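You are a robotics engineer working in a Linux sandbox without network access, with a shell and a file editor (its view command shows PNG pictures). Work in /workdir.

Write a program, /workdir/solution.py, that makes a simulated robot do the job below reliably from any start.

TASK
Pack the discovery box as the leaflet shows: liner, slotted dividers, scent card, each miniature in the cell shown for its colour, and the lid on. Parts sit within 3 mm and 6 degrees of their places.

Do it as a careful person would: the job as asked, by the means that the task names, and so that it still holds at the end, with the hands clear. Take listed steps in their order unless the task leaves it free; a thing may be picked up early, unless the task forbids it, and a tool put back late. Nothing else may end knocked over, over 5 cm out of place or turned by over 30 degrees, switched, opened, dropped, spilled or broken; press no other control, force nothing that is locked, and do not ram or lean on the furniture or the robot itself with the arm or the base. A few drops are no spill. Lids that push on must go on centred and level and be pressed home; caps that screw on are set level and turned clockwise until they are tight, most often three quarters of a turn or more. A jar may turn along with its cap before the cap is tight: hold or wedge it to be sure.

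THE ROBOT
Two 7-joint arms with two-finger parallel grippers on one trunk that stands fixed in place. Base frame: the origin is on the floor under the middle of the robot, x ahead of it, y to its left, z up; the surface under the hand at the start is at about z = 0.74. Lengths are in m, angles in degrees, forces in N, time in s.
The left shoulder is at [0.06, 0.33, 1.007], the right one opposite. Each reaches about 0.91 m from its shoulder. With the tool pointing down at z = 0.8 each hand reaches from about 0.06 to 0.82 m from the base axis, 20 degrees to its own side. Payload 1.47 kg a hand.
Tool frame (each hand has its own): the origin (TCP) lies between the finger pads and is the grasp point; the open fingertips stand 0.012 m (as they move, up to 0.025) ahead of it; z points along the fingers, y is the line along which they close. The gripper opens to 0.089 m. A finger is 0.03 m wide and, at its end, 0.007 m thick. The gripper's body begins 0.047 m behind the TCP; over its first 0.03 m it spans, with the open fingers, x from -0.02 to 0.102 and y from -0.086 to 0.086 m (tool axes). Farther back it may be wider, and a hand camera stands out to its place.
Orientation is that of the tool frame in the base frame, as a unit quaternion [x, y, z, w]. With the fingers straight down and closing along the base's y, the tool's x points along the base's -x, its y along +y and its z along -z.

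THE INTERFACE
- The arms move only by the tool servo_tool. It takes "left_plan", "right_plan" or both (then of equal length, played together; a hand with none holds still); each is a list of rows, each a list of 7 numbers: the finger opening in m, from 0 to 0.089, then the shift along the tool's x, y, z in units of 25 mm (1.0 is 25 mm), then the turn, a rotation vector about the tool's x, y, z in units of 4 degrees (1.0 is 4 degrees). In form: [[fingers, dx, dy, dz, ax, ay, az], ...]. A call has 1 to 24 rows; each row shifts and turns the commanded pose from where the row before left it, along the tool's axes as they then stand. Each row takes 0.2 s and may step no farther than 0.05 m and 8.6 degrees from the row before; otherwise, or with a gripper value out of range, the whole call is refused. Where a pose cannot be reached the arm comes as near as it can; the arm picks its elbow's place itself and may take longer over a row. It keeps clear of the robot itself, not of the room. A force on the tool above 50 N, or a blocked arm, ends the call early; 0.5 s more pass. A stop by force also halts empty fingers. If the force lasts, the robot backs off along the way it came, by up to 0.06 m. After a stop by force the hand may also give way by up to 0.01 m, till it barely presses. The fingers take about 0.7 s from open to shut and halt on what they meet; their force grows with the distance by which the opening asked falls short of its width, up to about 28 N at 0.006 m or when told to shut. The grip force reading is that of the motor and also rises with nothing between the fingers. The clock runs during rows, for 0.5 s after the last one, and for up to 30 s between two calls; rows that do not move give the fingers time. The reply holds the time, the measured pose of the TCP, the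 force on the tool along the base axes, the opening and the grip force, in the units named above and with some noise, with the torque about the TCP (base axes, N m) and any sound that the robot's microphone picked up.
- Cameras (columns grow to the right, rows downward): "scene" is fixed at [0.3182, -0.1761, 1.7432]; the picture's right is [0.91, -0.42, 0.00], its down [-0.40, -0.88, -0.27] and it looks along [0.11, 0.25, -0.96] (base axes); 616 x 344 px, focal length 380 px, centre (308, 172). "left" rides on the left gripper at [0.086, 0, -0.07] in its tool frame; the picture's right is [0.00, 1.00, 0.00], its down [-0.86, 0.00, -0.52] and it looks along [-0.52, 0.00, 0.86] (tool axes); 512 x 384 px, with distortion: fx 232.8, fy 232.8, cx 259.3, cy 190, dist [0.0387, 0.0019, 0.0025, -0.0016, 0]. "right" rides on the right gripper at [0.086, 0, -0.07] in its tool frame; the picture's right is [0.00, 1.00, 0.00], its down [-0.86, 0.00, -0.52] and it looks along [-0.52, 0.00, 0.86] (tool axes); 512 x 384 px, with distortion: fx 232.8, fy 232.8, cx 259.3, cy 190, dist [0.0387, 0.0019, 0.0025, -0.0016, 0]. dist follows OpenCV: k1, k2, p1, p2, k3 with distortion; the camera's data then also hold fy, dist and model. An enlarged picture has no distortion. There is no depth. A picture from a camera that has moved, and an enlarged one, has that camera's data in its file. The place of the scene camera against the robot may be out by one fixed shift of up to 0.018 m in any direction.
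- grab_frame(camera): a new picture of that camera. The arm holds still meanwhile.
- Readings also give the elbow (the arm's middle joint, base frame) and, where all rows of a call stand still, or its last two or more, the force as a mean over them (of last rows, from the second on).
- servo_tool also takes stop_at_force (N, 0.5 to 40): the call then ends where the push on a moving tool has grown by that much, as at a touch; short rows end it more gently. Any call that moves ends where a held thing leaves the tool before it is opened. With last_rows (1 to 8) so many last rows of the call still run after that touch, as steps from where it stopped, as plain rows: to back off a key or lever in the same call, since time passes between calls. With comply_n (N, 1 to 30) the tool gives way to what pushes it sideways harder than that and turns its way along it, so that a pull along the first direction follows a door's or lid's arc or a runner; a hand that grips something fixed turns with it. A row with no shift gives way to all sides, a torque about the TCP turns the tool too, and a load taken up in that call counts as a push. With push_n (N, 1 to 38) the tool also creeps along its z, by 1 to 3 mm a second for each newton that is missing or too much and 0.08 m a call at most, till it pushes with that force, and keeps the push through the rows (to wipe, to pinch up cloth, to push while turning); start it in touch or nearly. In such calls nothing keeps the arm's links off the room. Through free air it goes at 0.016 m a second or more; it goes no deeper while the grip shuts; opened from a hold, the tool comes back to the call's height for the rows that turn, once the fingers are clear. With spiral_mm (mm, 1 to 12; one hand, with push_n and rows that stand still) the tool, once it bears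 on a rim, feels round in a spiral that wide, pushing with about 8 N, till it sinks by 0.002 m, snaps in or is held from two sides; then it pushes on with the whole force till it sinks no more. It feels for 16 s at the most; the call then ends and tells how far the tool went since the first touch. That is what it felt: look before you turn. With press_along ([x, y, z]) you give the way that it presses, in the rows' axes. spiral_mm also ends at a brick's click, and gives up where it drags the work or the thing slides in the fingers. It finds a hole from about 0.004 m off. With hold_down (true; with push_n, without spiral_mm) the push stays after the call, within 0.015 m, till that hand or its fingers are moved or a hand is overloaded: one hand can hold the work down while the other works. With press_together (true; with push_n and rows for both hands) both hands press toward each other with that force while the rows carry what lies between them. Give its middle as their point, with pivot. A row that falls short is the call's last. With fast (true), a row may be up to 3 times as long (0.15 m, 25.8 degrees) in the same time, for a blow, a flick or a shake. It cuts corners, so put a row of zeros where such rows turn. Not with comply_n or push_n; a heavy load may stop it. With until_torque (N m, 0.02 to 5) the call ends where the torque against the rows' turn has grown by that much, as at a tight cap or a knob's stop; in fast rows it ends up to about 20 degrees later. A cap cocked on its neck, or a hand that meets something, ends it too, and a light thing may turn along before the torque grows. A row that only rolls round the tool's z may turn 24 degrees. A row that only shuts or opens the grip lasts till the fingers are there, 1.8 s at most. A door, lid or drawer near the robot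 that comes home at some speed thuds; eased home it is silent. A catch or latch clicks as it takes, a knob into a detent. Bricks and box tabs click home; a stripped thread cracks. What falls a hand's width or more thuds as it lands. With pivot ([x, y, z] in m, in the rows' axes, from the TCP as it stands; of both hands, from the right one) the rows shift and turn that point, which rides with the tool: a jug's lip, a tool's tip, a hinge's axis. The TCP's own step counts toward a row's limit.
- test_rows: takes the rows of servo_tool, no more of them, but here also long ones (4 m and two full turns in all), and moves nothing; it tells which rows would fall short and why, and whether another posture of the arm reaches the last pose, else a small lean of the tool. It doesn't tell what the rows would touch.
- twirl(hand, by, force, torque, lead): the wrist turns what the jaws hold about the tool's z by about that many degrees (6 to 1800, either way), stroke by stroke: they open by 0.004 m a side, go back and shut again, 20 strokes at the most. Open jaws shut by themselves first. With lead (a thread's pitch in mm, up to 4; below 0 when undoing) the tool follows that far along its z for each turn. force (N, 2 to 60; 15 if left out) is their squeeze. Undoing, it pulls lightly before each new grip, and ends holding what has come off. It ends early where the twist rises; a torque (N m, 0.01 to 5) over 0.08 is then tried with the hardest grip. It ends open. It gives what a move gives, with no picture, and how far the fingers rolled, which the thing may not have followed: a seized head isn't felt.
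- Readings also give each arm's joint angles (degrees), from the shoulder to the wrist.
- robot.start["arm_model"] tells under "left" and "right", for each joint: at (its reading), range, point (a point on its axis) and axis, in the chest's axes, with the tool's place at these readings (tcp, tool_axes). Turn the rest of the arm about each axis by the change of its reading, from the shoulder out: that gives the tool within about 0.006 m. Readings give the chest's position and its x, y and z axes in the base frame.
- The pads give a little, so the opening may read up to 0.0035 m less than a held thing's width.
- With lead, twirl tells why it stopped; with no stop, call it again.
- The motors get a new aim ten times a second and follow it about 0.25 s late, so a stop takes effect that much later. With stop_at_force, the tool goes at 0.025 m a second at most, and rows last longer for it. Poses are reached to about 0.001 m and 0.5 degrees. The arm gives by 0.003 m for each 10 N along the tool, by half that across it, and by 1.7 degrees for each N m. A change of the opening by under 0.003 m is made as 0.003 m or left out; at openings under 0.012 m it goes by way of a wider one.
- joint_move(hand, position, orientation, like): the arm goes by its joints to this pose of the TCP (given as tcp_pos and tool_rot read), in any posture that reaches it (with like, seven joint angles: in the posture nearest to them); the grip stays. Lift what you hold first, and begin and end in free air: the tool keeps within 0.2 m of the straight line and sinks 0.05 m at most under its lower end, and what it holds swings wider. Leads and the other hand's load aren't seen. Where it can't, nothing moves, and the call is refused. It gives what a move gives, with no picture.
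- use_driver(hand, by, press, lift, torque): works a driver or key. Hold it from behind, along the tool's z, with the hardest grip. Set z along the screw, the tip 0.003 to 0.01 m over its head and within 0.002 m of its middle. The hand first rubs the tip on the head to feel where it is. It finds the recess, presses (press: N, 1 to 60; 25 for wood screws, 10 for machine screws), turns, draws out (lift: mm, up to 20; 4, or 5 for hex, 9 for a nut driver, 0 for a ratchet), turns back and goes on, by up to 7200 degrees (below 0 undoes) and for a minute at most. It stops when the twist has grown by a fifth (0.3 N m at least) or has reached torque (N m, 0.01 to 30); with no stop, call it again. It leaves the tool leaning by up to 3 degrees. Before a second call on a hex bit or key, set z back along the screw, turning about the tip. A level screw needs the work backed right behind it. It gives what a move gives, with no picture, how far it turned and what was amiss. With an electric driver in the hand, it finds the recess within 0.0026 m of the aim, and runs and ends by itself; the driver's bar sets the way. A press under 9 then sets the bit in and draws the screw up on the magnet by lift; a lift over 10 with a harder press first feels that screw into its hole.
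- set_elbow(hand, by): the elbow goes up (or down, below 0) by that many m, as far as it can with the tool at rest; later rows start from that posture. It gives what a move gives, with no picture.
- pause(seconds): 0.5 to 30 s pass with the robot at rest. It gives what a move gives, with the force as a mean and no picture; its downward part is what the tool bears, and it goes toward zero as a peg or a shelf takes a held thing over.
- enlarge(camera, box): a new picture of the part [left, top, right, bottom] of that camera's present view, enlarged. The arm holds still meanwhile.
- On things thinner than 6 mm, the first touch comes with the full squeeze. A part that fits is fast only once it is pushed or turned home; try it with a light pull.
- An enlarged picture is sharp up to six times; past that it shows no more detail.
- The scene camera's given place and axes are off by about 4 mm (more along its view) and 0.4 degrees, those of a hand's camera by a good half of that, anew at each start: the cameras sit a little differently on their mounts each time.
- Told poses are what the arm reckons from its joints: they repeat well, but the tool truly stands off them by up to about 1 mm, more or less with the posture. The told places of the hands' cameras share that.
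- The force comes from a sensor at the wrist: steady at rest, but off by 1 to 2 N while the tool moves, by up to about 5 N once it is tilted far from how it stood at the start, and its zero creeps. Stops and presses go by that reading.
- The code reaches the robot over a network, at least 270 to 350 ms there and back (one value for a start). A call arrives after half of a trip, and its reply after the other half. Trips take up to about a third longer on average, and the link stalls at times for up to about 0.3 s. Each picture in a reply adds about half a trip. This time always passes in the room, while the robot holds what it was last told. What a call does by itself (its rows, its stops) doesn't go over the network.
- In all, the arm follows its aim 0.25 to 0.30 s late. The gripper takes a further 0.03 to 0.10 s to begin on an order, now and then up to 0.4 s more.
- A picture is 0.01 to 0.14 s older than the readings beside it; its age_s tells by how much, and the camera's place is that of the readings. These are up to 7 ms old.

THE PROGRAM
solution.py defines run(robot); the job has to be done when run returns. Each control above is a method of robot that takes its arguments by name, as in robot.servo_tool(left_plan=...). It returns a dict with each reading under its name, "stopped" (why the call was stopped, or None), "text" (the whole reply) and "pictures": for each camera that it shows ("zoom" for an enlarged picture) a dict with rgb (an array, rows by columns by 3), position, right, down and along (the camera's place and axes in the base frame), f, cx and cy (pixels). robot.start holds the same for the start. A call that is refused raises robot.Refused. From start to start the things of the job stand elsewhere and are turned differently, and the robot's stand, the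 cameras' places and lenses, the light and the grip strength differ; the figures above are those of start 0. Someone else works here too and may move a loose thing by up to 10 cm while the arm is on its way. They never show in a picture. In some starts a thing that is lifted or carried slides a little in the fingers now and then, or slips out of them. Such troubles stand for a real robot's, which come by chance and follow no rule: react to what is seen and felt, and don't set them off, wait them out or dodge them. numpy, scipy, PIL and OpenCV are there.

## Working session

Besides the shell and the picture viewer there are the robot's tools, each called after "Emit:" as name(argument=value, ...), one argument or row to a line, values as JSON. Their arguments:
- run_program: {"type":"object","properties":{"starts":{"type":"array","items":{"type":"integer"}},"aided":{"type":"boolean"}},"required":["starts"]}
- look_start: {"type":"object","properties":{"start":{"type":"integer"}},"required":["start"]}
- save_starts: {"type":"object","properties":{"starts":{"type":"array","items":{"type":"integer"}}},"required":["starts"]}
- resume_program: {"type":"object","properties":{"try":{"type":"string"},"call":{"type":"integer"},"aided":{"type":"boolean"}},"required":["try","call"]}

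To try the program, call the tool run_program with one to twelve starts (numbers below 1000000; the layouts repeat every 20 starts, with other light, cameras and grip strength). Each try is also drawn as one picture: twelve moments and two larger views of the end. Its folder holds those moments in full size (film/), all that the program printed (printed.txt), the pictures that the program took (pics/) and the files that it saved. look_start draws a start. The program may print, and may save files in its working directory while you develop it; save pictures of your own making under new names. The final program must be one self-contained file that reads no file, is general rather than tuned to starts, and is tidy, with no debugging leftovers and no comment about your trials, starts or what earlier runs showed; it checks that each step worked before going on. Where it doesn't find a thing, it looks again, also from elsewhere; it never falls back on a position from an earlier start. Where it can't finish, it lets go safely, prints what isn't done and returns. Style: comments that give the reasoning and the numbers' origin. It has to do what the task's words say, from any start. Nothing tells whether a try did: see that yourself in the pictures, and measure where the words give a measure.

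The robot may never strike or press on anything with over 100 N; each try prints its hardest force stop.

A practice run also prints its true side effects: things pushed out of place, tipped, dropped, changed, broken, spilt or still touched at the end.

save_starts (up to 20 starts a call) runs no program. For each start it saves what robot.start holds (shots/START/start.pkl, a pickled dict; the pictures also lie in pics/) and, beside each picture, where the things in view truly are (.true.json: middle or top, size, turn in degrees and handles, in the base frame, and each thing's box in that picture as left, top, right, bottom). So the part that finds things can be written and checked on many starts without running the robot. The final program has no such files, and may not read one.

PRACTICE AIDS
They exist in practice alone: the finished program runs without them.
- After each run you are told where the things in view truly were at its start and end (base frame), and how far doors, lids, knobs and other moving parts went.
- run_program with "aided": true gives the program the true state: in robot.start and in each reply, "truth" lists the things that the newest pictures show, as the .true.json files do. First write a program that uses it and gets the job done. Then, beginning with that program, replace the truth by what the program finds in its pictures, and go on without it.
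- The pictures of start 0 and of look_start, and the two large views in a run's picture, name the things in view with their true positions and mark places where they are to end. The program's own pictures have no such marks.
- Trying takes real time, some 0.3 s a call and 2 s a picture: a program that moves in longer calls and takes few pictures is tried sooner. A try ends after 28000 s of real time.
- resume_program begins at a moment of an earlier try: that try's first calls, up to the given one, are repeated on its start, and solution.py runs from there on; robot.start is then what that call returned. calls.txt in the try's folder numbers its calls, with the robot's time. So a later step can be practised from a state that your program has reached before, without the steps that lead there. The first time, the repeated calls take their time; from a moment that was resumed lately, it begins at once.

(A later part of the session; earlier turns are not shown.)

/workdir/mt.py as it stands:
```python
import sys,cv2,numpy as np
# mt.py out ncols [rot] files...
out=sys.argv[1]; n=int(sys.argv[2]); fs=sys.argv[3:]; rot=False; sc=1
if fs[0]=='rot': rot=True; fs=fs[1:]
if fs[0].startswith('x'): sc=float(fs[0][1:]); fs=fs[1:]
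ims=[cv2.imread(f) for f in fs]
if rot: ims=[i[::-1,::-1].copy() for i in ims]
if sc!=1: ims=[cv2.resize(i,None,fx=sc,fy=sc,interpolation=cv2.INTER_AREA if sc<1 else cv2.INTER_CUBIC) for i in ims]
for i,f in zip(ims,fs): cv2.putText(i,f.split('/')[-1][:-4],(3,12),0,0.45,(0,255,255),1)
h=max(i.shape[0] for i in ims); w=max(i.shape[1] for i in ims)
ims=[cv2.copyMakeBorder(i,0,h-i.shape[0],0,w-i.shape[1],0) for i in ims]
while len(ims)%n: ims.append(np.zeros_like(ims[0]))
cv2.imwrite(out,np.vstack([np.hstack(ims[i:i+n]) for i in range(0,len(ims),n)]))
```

```bash
cd /workdir/runs/007_start6; cat printed.txt | cut -c1-220; ls . fits | head -20
```

```text
   fit001 Liner m=1.00 n=678 [636.7 354.1 740.0 yaw -3.3 tilt 0.1] d=[0.88, -0.96, -0.03, -0.12, 0.01, -0.33] 0.2s
mount [0.84, -0.93, -2.86, -0.04, -0.06, -0.05]
   fit002 Liner m=1.00 n=194 [636.6 354.2 739.8 yaw -3.3 tilt 0.2] d=[-0.05, 0.12, -0.21, -0.04, 0.08, 0.01] 0.1s
   feel left short=0.0 err=[0.3, -0.7, -0.3] dF=[0.0, -0.3, -0.3] gap=19.6 t=30.6  []
gap 6.0 [0.  0.1 0.5]
gap 6.0 [ 0.   0.1 -0.4] [-0.04, 0.01, 0.0]
   fit003 Liner m=1.00 n=150 [636.4 354.0 799.8 yaw -2.9 tilt 0.4] d=[0.25, 0.61, 0.35, -0.05, 0.0, -0.27] 0.1s
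[69.8, 42.4, -58.6, 95.2, 39.2, 65.4, 90.6]
   fit004 Liner m=1.00 n=148 [537.3 87.2 815.6 yaw 90.2 tilt 0.2] d=[-0.73, 0.25, -0.16, -0.14, -0.04, -0.03] 0.1s
   fit005 Box m=0.93 n=175 [594.8 86.3 741.8 yaw 90.4 tilt 0.7] d=[-1.67, -0.77, -0.16, -0.11, -0.73, 0.43] 0.1s
   fit006 Liner m=0.99 n=145 [597.8 45.5 814.7 yaw 90.1 tilt 0.7] d=[-0.81, -0.15, -0.46, -0.01, 0.1, -0.07] 0.0s
   fit007 Box m=0.99 n=222 [594.8 87.5 741.5 yaw 90.3 tilt 0.1] d=[1.19, -0.04, -0.33, 0.18, 0.72, -0.11] 0.1s
   fit008 Liner m=1.00 n=148 [597.7 87.4 782.8 yaw 90.5 tilt 0.1] d=[0.15, 0.05, 0.5, -0.22, -0.1, 0.09] 0.0s
   fit009 Box m=0.73 n=143 [594.6 87.6 741.6 yaw 90.3 tilt 0.1] d=[0.08, 0.22, 0.1, -0.11, 0.07, -0.04] 0.0s
[-0.29, 0.74, 30.31, -0.1, 0.08, -0.39]
   feel left short=0.0 err=[-0.2, -0.3, 1.0] dF=[0.2, -0.4, 0.1] gap=6.0 t=50.6  []
   feel left short=0.0 err=[-0.5, -0.5, 0.3] dF=[-0.2, 0.3, -0.2] gap=6.0 t=53.5  []
   feel left short=3.0 err=[-0.0, -0.1, 3.0] dF=[0.2, 0.2, 1.0] gap=6.0 t=56.3 stopped in row 8 (left hand): the force on the tool changed by as much as was asked; the commanded pose now lies on the row's line, as far al
[-0.37, -0.05, 0.91, -0.1, 0.07, 0.18]
   fit010 Liner m=1.00 n=209 [597.7 87.2 745.6 yaw 90.5 tilt 0.2] d=[-0.42, -0.17, 0.97, 0.03, 0.14, 0.26] 0.1s
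   fit011 Box m=0.94 n=85 [595.4 85.6 741.9 yaw 90.5 tilt 0.2] d=[-1.96, -0.78, 0.25, -0.01, 0.09, 0.24] 0.0s
liner in box [1.53, 0.61, 0.72, 0.04, 0.04, 0.02]
black divider 1
   fit012 Plate m=0.78 n=98 [394.6 327.0 752.0 yaw -82.0 tilt 0.4] d=[1.04, 0.19, -0.04, 0.4, -0.02, -0.98] 0.0s
   feel left short=0.0 err=[0.4, -0.3, 1.0] dF=[-0.4, 0.1, -0.1] gap=10.8 t=75.7  []
gap 2.0 [ 0.2 -0.1  0.7]
   feel left short=0.0 err=[0.3, -0.3, 0.6] dF=[-0.5, 0.3, -0.6] gap=2.0 t=79.0  []
   fit013 Plate m=0.75 n=79 [394.1 326.5 822.6 yaw -81.5 tilt 1.2] d=[0.21, -0.74, -0.01, -0.85, 0.07, -0.48] 0.0s
   fit014 Plate m=0.97 n=154 [498.7 149.0 871.9 yaw 0.4 tilt 1.3] d=[-1.01, 0.13, -2.17, -0.01, -0.29, 0.02] 0.1s
   fit015 Liner m=1.00 n=196 [597.7 87.2 745.6 yaw 90.5 tilt 0.1] d=[0.01, -0.07, -0.02, 0.05, -0.11, -0.02] 0.1s
   fit016 Plate m=0.74 n=78 [582.0 88.0 795.6 yaw -89.6 tilt 0.8] d=[-0.65, -0.09, -0.04, 0.86, -0.16, 0.28] 0.0s
[0.26, -0.03, 43.42, 0.28, -0.21, -0.17]
   feel left short=0.0 err=[-0.1, 0.1, -0.1] dF=[0.0, 0.2, -0.2] gap=2.0 t=112.2  []
   feel left short=0.0 err=[0.8, 0.3, 0.3] dF=[0.1, -0.4, 0.2] gap=2.0 t=116.3  []
   feel left short=2.4 err=[1.0, 0.2, 2.4] dF=[0.2, 0.2, 0.4] gap=2.0 t=119.1 stopped in row 8 (left hand): the force on the tool changed by as much as was asked; the commanded pose now lies on the row's line, as far alo
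[-0.13, 0.87, 0.42, -0.21, -0.04, -0.17]
   fit017 Liner m=0.99 n=209 [598.2 87.3 745.9 yaw 90.2 tilt 0.1] d=[0.1, -0.51, 0.33, 0.03, -0.14, -0.31] 0.1s
   fit018 Plate m=0.49 n=103 [581.8 87.3 745.7 yaw -89.8 tilt 0.1] d=[0.0, 0.12, -0.29, 0.03, -0.01, -0.02] 0.0s
black divider 2
   fit019 Plate m=0.85 n=98 [424.2 332.0 752.0 yaw -82.4 tilt 0.3] d=[1.04, -0.13, -0.03, 0.31, -0.02, -1.43] 0.0s
   feel left short=0.0 err=[0.3, 0.8, -0.2] dF=[0.0, 0.2, 0.0] gap=12.0 t=133.6  []
gap 2.0 [0.2 0.1 0.7]
   feel left short=0.0 err=[0.4, 0.7, -0.1] dF=[-0.8, -0.1, -0.3] gap=2.0 t=136.8  []
   fit020 Plate m=0.92 n=79 [424.7 331.3 822.1 yaw -82.2 tilt 0.2] d=[-0.04, -0.81, -0.02, -0.15, 0.05, -0.22] 0.0s
   fit021 Liner m=0.97 n=196 [598.1 87.1 746.0 yaw 90.2 tilt 0.1] d=[-0.2, 0.13, 0.05, 0.01, 0.02, 0.0] 0.1s
   fit022 Plate m=0.90 n=79 [615.3 88.5 795.3 yaw -90.0 tilt 0.2] d=[-0.56, -0.06, -0.05, -0.21, -0.14, 0.11] 0.0s
[-0.37, -0.19, 42.78, -0.22, 0.15, -0.25]
   feel left short=0.0 err=[0.3, 0.1, 0.7] dF=[-0.1, -0.2, -0.2] gap=2.0 t=149.4  []
   feel left short=0.0 err=[0.0, -0.1, 1.2] dF=[-0.3, -0.1, 0.1] gap=2.0 t=153.6  []
   feel left short=0.0 err=[0.4, -0.1, 2.1] dF=[-0.1, 0.4, 1.2] gap=2.0 t=156.1  []
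[0.03, 0.23, 0.08, -0.14, 0.06, -0.25]
   fit023 Liner m=0.97 n=213 [598.2 87.2 745.6 yaw 89.9 tilt 0.1] d=[0.1, -0.12, -0.34, 0.03, 0.08, -0.36] 0.1s
   fit024 Plate m=0.71 n=105 [613.6 87.2 741.4 yaw -90.1 tilt 0.3] d=[0.0, -1.09, -4.21, 0.37, 0.03, -0.0] 0.0s
yellow divider 1
   fit025 Plate m=0.97 n=156 [454.7 336.1 752.0 yaw -82.4 tilt 0.3] d=[2.02, 0.64, -0.05, -0.34, -0.02, -1.35] 0.0s
   feel left short=0.0 err=[0.4, 0.2, 0.3] dF=[0.3, 0.3, -0.1] gap=12.0 t=170.5  []
gap 2.0 [-1.5 -0.2  0.9]
   feel left short=0.0 err=[0.4, 0.5, 0.8] dF=[1.3, 0.2, -0.5] gap=2.0 t=173.8  []
   fit026 Plate m=0.97 n=78 [455.7 336.7 822.5 yaw -82.3 tilt 0.1] d=[-0.46, -0.36, -0.04, -0.06, -0.09, -0.05] 0.0s
   fit027 Plate m=0.99 n=154 [499.5 149.8 871.7 yaw 0.1 tilt 0.4] d=[-0.12, -0.13, -2.18, 0.03, -0.18, -0.04] 0.1s
   fit028 Liner m=1.00 n=149 [598.3 87.1 745.9 yaw 89.8 tilt 0.2] d=[-0.09, -0.12, 0.27, 0.04, 0.04, -0.02] 0.1s
   fit029 Plate m=1.00 n=78 [598.5 103.8 796.2 yaw -0.1 tilt 0.3] d=[-0.19, 0.23, -0.01, 0.01, -0.05, 0.22] 0.0s
[-0.01, 0.09, 43.02, -0.04, 0.09, 0.03]
   feel left short=0.0 err=[0.3, 0.0, -0.3] dF=[-0.1, -0.2, 0.0] gap=2.0 t=198.2  []
   feel left short=0.0 err=[0.3, -0.0, -1.2] dF=[0.0, -0.1, 0.1] gap=2.0 t=202.1  []
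[0.26, -0.06, 10.82, -0.04, 0.09, 0.03]
   fit030 Liner m=0.97 n=185 [598.4 86.8 745.8 yaw 89.8 tilt 0.2] d=[-0.33, -0.06, -0.14, -0.07, 0.07, -0.06] 0.1s
   fit031 Plate m=0.84 n=104 [598.5 103.5 746.6 yaw -0.3 tilt 0.3] d=[0.0, 0.21, 0.88, -0.07, 0.06, -0.08] 0.0s
yellow divider 2
   fit032 Plate m=0.78 n=98 [485.2 342.3 752.0 yaw -82.2 tilt 0.1] d=[0.07, 2.32, 0.0, -0.1, 0.0, -1.21] 0.0s
   feel left short=0.0 err=[-0.1, -0.1, -0.2] dF=[-0.2, -0.4, -0.2] gap=12.0 t=217.4  []
gap 2.0 [-0.9 -0.3  0.6]
   feel left short=0.0 err=[-0.1, 0.0, -0.2] dF=[0.6, 0.5, -0.4] gap=2.0 t=220.9  []
   fit033 Plate m=0.89 n=85 [485.6 342.0 822.4 yaw -81.8 tilt 0.1] d=[0.04, -0.23, 0.0, 0.08, 0.02, -0.21] 0.0s
   fit034 Liner m=0.97 n=151 [598.4 87.0 745.8 yaw 89.8 tilt 0.2] d=[0.21, -0.02, 0.02, 0.0, 0.01, -0.02] 0.0s
   fit035 Plate m=0.92 n=79 [597.9 69.6 795.7 yaw -0.9 tilt 0.3] d=[0.07, 0.36, 0.01, -0.07, -0.0, 0.23] 0.0s
[-0.03, 0.03, 42.35, 0.01, 0.16, -0.16]
   feel left short=5.5 err=[0.1, -0.6, 5.6] dF=[-0.8, 0.2, 1.2] gap=2.0 t=233.5 stopped in row 8 (left hand): the force on the tool changed by as much as was asked; the commanded pose now lies on the row's line, as far a
[0.38, -0.56, 39.55, 0.01, -0.3, 0.3]
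   fit036 Liner m=0.94 n=184 [598.5 86.6 745.8 yaw 89.8 tilt 0.2] d=[-0.39, -0.05, 0.0, 0.03, -0.0, 0.06] 0.0s
   fit037 Plate m=0.22 n=104 [598.4 69.7 747.3 yaw 0.1 tilt 0.3] d=[0.0, -0.43, 1.44, 0.08, 0.2, 0.23] 0.0s
scent card
   fit038 Plate m=1.00 n=103 [515.6 345.1 743.9 yaw -82.1 tilt 0.2] d=[2.24, 2.49, -0.07, -0.24, -0.02, -1.1] 0.0s
   feel left short=0.0 err=[0.2, 0.3, -0.3] dF=[0.1, 0.0, -0.5] gap=12.0 t=248.5  []
gap 1.2 [-0.8 -0.2  0.4]
   feel left short=0.0 err=[-0.0, 0.2, -0.6] dF=[0.7, 0.3, -0.4] gap=1.2 t=251.8  []
   fit039 Plate m=0.88 n=88 [516.4 345.0 814.3 yaw -82.0 tilt 0.3] d=[0.3, -0.32, 0.02, 0.01, 0.23, -0.08] 0.0s
   fit040 Plate m=0.45 n=159 [500.1 150.0 847.6 yaw 0.3 tilt 0.3] d=[-0.18, 0.06, -0.89, -0.01, -0.22, -0.02] 0.1s
   fit041 Liner m=0.84 n=185 [598.7 86.7 745.8 yaw 89.9 tilt 0.2] d=[0.13, -0.2, 0.04, 0.06, -0.17, 0.05] 0.1s
   fit042 Plate m=0.91 n=94 [542.6 87.3 795.5 yaw -90.0 tilt 0.3] d=[-0.02, -0.37, -0.01, -0.31, -0.01, -0.22] 0.0s
[-0.39, -0.33, 43.14, -0.14, -0.08, 0.15]
   feel left short=0.0 err=[0.1, -0.0, -0.5] dF=[-0.4, 0.3, 0.3] gap=1.2 t=278.7  []
   feel left short=0.0 err=[0.5, 0.4, 0.2] dF=[-0.1, 0.0, -0.3] gap=1.2 t=282.9  []
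   feel left short=2.3 err=[0.4, -0.0, 2.3] dF=[0.2, 0.2, 0.6] gap=1.2 t=285.6 stopped in row 8 (left hand): the force on the tool changed by as much as was asked; the commanded pose now lies on the row's line, as far al
[0.22, 0.29, 0.34, -0.06, -0.16, -0.34]
   fit043 Liner m=0.86 n=210 [598.7 86.8 745.6 yaw 89.8 tilt 0.1] d=[0.05, -0.04, -0.2, -0.07, -0.01, -0.05] 0.1s
   fit044 Plate m=0.89 n=75 [542.8 86.9 746.2 yaw -90.6 tilt 0.1] d=[0.07, -0.01, 0.45, 0.03, -0.12, -0.38] 0.0s
.:
calls.txt
film
film.png
fits
pics
printed.txt
side_b.png
side_s.png
side_y.png
solution.py

fits:
001_Liner.jpg
001_Liner.pkl
002_Liner.jpg
002_Liner.pkl
003_Liner.jpg
003_Liner.pkl
004_Liner.jpg
```

```bash
cd /workdir/runs/007_start6; python3 ../../mt.py ../../v/a.png 4 rot x0.9 side_*.png fits/009*.jpg fits/016*.jpg fits/034*.jpg fits/035*.jpg fits/036*.jpg fits/042*.jpg fits/043*.jpg fits/011*.jpg fits/012*.jpg
```

```text
(no output)
```

View /workdir/v/a.png

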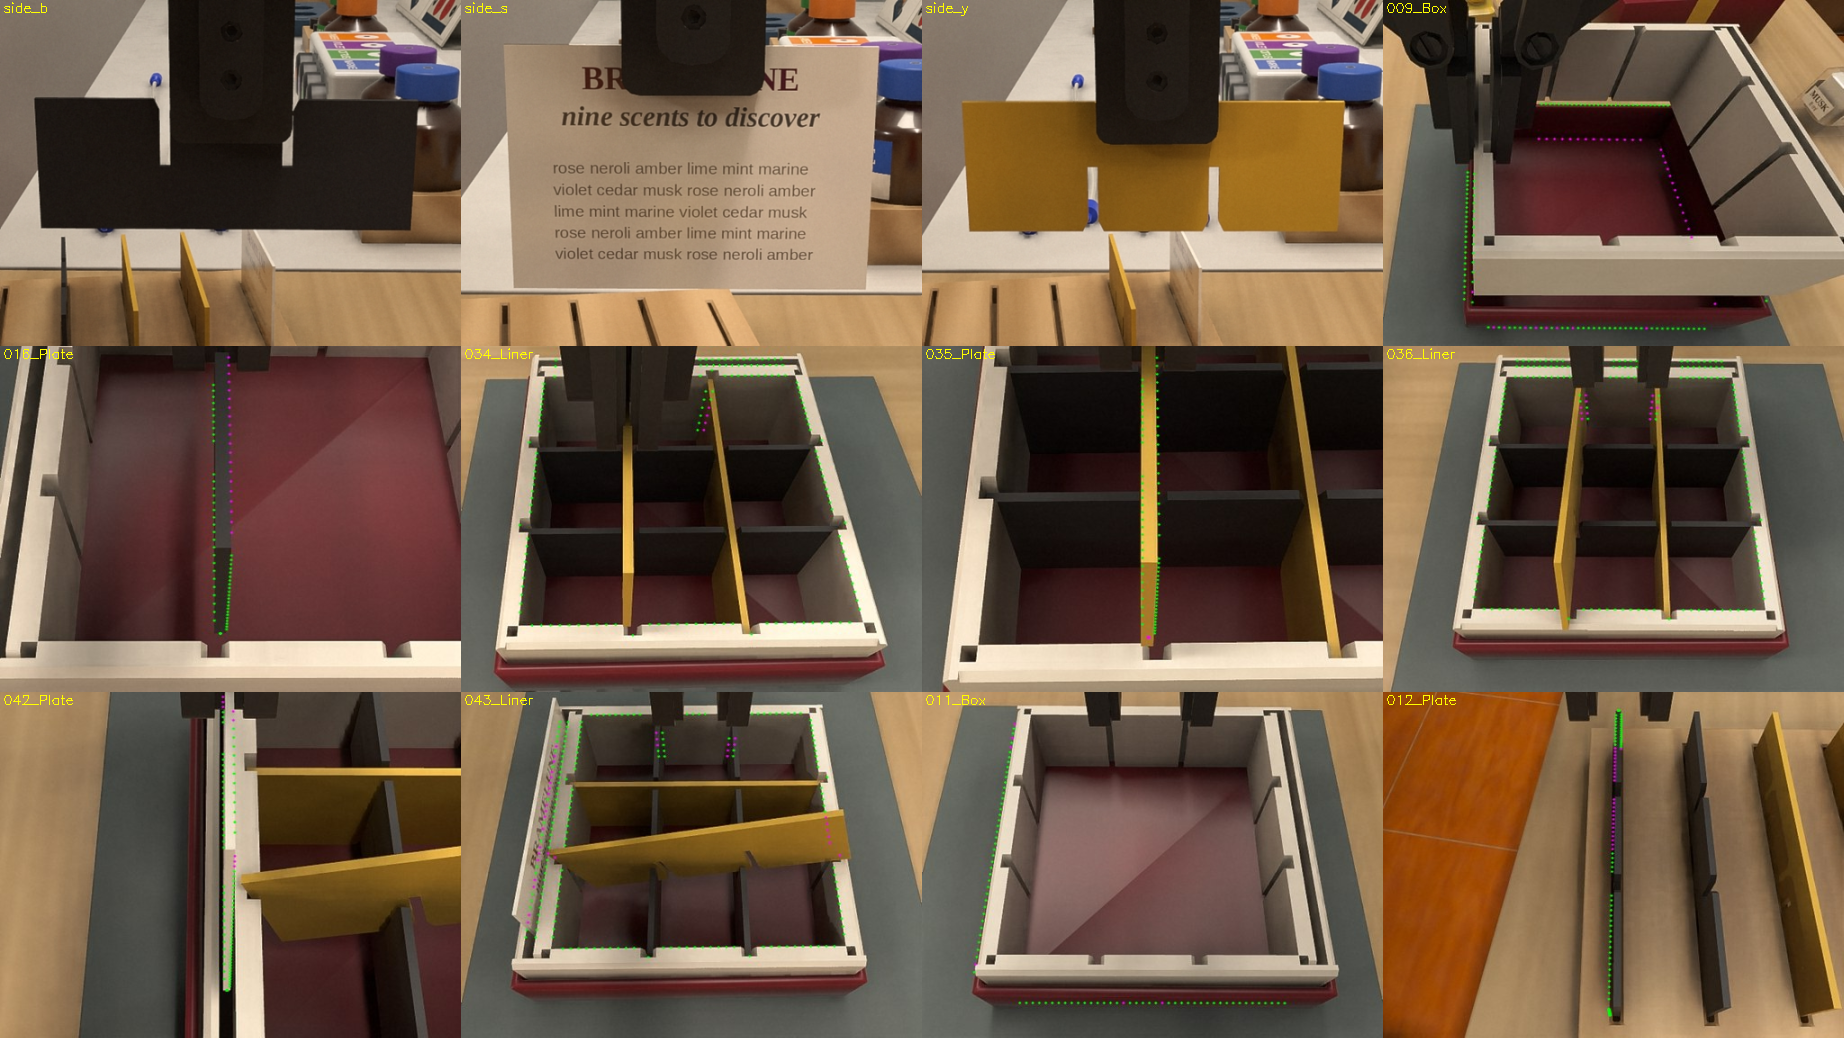

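```bash
cd /workdir; ls; wc -l src/*.py exp1.py; cat src/a_geom.py src/b_shapes.py
```

```text
e_left.npy
e_right.npy
exp1.py
lib0.py
m1.py
m2.py
m3.py
meas.py
mont.py
mt.py
pics
runs
shots
solution.py
src
start0
tools.py
v
   93 src/a_geom.py
  198 src/b_shapes.py
  174 src/c_vision.py
  182 src/d_arm.py
   43 src/dev_hooks.py
   70 exp1.py
  760 total
import itertools

import cv2
import numpy as np
from scipy import ndimage, optimize
from scipy.spatial.transform import Rotation

# All lengths are mm and all angles degrees; metres appear only at the robot's interface.
TABLE = 740.0
X, Y, Z = np.eye(3)


class Trouble(Exception):
    """A step did not work; whoever catches it looks again and retries."""


# ---------------------------------------------------------------- poses (4 x 4 matrices)

def pose(position=(0, 0, 0), turn=(0, 0, 0)):
    """A pose from a position and a rotation vector."""
    T = np.eye(4)
    T[:3, :3] = Rotation.from_rotvec(np.radians(turn)).as_matrix()
    T[:3, 3] = position
    return T


def upright(x=0.0, y=0.0, z=0.0, yaw=0.0):
    return pose((x, y, z), (0, 0, yaw))


def tool_down(position, yaw, lean=0.0):
    """Fingers down and the camera on the side that `yaw` points away from. With `lean` the
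    fingers swing toward the camera's side, which brings the camera over them."""
    return upright(*position, yaw) @ pose(turn=(0, 180 + lean, 0))


def raised(T, height):
    return upright(z=height) @ T


def inverse(T):
    return np.linalg.inv(T)


def apply(T, points):
    return np.asarray(points, float) @ T[:3, :3].T + T[:3, 3]


def turn_of(T):
    return np.degrees(Rotation.from_matrix(T[:3, :3]).as_rotvec())


def difference(A, B):
    """How far apart two poses are, as (mm, degrees)."""
    D = inverse(A) @ B
    return np.linalg.norm(D[:3, 3]), np.linalg.norm(turn_of(D))


def yaw_of(T):
    """Heading of a thing or a tool, read from its y axis, which a lean leaves level."""
    return np.degrees(np.arctan2(-T[0, 1], T[1, 1]))


def tilt_of(T):
    return np.degrees(np.arccos(np.clip(T[2, 2], -1, 1)))


def wrap(angle):
    return (angle + 180) % 360 - 180


def unit(v):
    return v / np.maximum(np.linalg.norm(v, axis=-1, keepdims=True), 1e-9)


def block(x, y, z):
    """A solid block from its three (low, high) ranges."""
    return np.sort(np.array([x, y, z], float), axis=1).T


def hidden(points, eye, solids):
    """Which points have one of the (pose, block) solids between them and the eye."""
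    out = np.zeros(len(points), bool)
    for T, (low, high) in solids:
        into = inverse(T)
        p = apply(into, points)
        ray = apply(into, eye) - p
        ray[np.abs(ray) < 1e-9] = 1e-9
        a, b = (low - p) / ray, (high - p) / ray
        enter, leave = np.minimum(a, b).max(1), np.maximum(a, b).min(1)
        out |= (leave > np.maximum(enter, 0.002)) & (enter < 1)
    return out


# ---------------------------------------------------------------- the parts of the kit
# Their sizes were measured by fitting these outlines to close-ups from several sides. Each has
# its origin under its middle. outline(eye) lists the edges that show from `eye` (in the part's
# own frame); `solids` are blocks that hide what lies behind them.

def edge(start, end, inward, channel, sign=1, radius=0.0, step=2.5):
    """Sample points along an edge. `inward` points to the part's side of it, where the picture's
    `channel` is higher (sign 1), lower (-1) or just different (0). With a radius, the line is the
    axis of a rounding, whose outline depends on the view."""
    start, end = np.array(start, float), np.array(end, float)
    count = max(1, round(np.linalg.norm(end - start) / step))
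    along = unit(end - start)
    return [(*(start + (end - start) * (i + 0.5) / count), *along, *inward,
             CHANNELS.index(channel), sign, radius) for i in range(count)]


def four_sides(eye, one_side):
    """The edges of one_side(k, eye), which describes side k as if it faced +y, on all sides."""
    edges = []
    for k in range(4):
        R = upright(yaw=90 * k)[:3, :3]
        for e in one_side(k, R.T @ eye):
            edges.append((*R @ e[:3], *R @ e[3:6], *R @ e[6:9], *e[9:]))
    return edges


def walls(outer, inner, height):
    """Four walls from the outer and inner (x low, x high, y low, y high)."""
    return [block((outer[0], inner[0]), outer[2:], (0, height)),
            block((inner[1], outer[1]), outer[2:], (0, height)),
            block(outer[:2], (outer[2], inner[2]), (0, height)),
            block(outer[:2], (inner[3], outer[3]), (0, height))]


class Box:
    half, height, wall, floor = (58.5, 61.4), 30.0, 3.0, 3.0
    extent = block((-58.5, 58.5), (-61.4, 61.4), (0, 30))
    solids = walls((-57.5, 57.5, -60.4, 60.4), (-55.8, 55.8, -58.7, 58.7), 29)

    def outline(self, eye):
        def side(k, eye):
            out, r = self.half[1 - k % 2], 1.0
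            top, inner = self.height - r, out - self.wall
            if eye[1] > out:
                return edge((-52, out - r, r), (52, out - r, r), Z, "maroon", radius=r)
            return (edge((-54, out - r, top), (54, out - r, top), -Y - Z, "maroon", radius=r)
                    + edge((-50, inner, self.floor), (50, inner, self.floor), Y, "any", 0, step=5))
        return four_sides(eye, side)


class Liner:
    """Origin under the middle of the nine cells; the card's pocket is on the +y side."""
    height, inner, groove_end, pitch = 40.0, 48.5, 51.5, 33.0
    pocket = (54.2, 57.5)
    offset = 2.9  # from the cells' middle to the middle of the outer walls
    extent = block((-54.5, 54.5), (-54.5, 60.3), (0, 40))
    solids = walls((-54.2, 54.2, -54.2, 60), (-48.8, 48.8, -48.8, 48.8), 39.7)

    def outline(self, eye):
        top, inner = self.height, self.inner

        def side(k, eye):
            edges = []
            for a, b in ((-46, -20), (-13, 13), (20, 46)):
                edges += edge((a, inner, top), (b, inner, top), Y, "light")
            for x in (-self.pitch / 2, self.pitch / 2):
                edges += edge((x - 1, self.groove_end, top), (x + 1, self.groove_end, top), Y, "light")
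                if eye[1] < 0 and abs(eye[0] - x) < -0.6 * eye[1]:
                    for s in (-1, 1):
                        edges += edge((x + 1.4 * s, inner, 5), (x + 1.4 * s, inner, 34), s * X,
                                      "light", step=5)
            if k == 0:
                for y, inward in zip(self.pocket, (-Y, Y)):
                    edges += edge((-46, y, top), (46, y, top), inward, "light")
            return edges
        return four_sides(eye, side)


class Plate:
    """A divider or the card, standing on edge along x."""

    def __init__(self, length, thickness, height, channel, sign, top_slots=False):
        self.length, self.thickness, self.height = length, thickness, height
        self.channel, self.sign, self.top_slots = channel, sign, top_slots
        self.extent = block((-length / 2, length / 2), (-thickness / 2, thickness / 2), (0, height))
        self.solids = [self.extent + [[0.3], [-0.3]]]

    def outline(self, eye):
        low, high = self.extent
        middle = (low + high) / 2
        edges = []
        for axis in range(3):
            i, j = [k for k in range(3) if k != axis]
            for si, sj in itertools.product((0, 1), repeat=2):
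                corner = middle.copy()
                corner[i], corner[j] = self.extent[si, i], self.extent[sj, j]
                outward = np.sign(corner - middle)
                facing = (eye - corner) * outward > 0
                if facing[i] == facing[j]:
                    continue
                start, end = corner.copy(), corner.copy()
                if axis == 1:  # across the thickness there is room for one sample only
                    start[1], end[1] = -0.1, 0.1
                    edges += 6 * edge(start, end, -outward, self.channel, self.sign)
                else:
                    start[axis], end[axis] = low[axis] + 1.5, high[axis] - 1.5
                    edges += edge(start, end, -outward, self.channel, self.sign, step=1.5)
        return [e for e in edges if abs(abs(e[0]) - Liner.pitch / 2) > 3.5]


BLACK_DIVIDER = Plate(102, 2, 36, "light", -1, top_slots=True)
YELLOW_DIVIDER = Plate(102, 2, 36, "yellow", 1)
CARD = Plate(85, 1, 58, "light", 1)


class Rack:
    """Holds five plates in slots 30 apart; only its block matters, as it hides their feet."""
    extent = block((-63, 63), (-78, 78), (0, 22))
    solids = [extent]


class Miniature:
    """A clear glass block with a coloured core, a label on each side and a round cap."""
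    half, shoulder, height, cap = 14.5, 36.0, 56.0, 7.0
    extent = block((-14.5, 14.5), (-14.5, 14.5), (0, 56))
    solids = [block((-11, 11), (-11, 11), (3, 33)), block((-4.9, 4.9), (-4.9, 4.9), (33, 55.5))]

    def outline(self, eye):
        def side(k, eye):
            edges = []
            if eye[1] < 25:  # the core's top edge, rounded by 3, shows against the glass
                edges += edge((-8, 9, 31.3), (8, 9, 31.3), -Y - Z, "any", 0, radius=3, step=1)
            if np.hypot(*eye[:2]) < 25:
                edges += edge((-9, 13, 34.3), (9, 13, 34.3), -Y - Z, "any", 0, radius=1.5, step=2)
            if eye[1] > 0.3 * eye[2]:
                for z, inward in ((12, Z), (23, -Z)):
                    edges += edge((-9, self.half, z), (9, self.half, z), inward, "light", step=1)
                for s in (-1, 1):
                    edges += edge((10 * s, self.half, 13), (10 * s, self.half, 22), -s * X,
                                  "light", step=1.5)
            return edges
        edges = four_sides(eye, side)
        for angle in np.radians(np.arange(0, 360, 10)):
            out = np.array([np.cos(angle), np.sin(angle), 0])
            if out @ eye < self.cap or np.hypot(*eye[:2]) < 25:
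                point, along = self.cap * out + self.height * Z, np.cross(Z, out)
                edges += edge(point - 0.1 * along, point + 0.1 * along, -out, "any", 0)
        return edges


class Lid:
    """The bow lies along x; its knot is 19 wide and 13 high."""
    half, height, ribbon = Box.half, 40.0, 8.2
    extent = block((-58.5, 58.5), (-61.4, 61.4), (0, 40))
    solids = [block((-58, 58), (-61, 61), (0.5, 39.5)), block((-37, 37), (-10.5, 10.5), (40, 59))]

    def outline(self, eye):
        def side(k, eye):
            out, top, edges = self.half[1 - k % 2], self.height, []
            for s in (-1, 1):
                ends = (s * 11, out, top), (s * 56, out, top)
                edges += edge(*ends, -Y, "maroon") if eye[1] < out else edge(*ends, -Y, "any", 0)
                edges += edge((s * self.ribbon, 12, top), (s * self.ribbon, out - 2, top), s * X,
                              "maroon")
                if eye[1] > out + 10:
                    edges += edge((s * 11, out, 0), (s * 56, out, 0), Z, "any", 0, step=5)
            return edges
        return four_sides(eye, side)


class Thing:
    """A part whose pose is kept relative to what carries it: the table (None), another part or
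    an arm."""

    def __init__(self, name, shape, T):
        self.name, self.shape, self.carrier, self.local = name, shape, None, T

    @property
    def pose(self):
        return self.local if self.carrier is None else self.carrier.pose @ self.local

    @pose.setter
    def pose(self, T):
        self.local = T if self.carrier is None else inverse(self.carrier.pose) @ T

    def ride_on(self, carrier):
        T = self.pose
        self.carrier = carrier
        self.pose = T

    def solids(self):
        return [(self.pose, solid) for solid in self.shape.solids]

    def corners(self, margin=0.0):
        low, high = self.shape.extent + [[-margin], [margin]]
        return apply(self.pose, list(itertools.product(*zip(low, high))))
```

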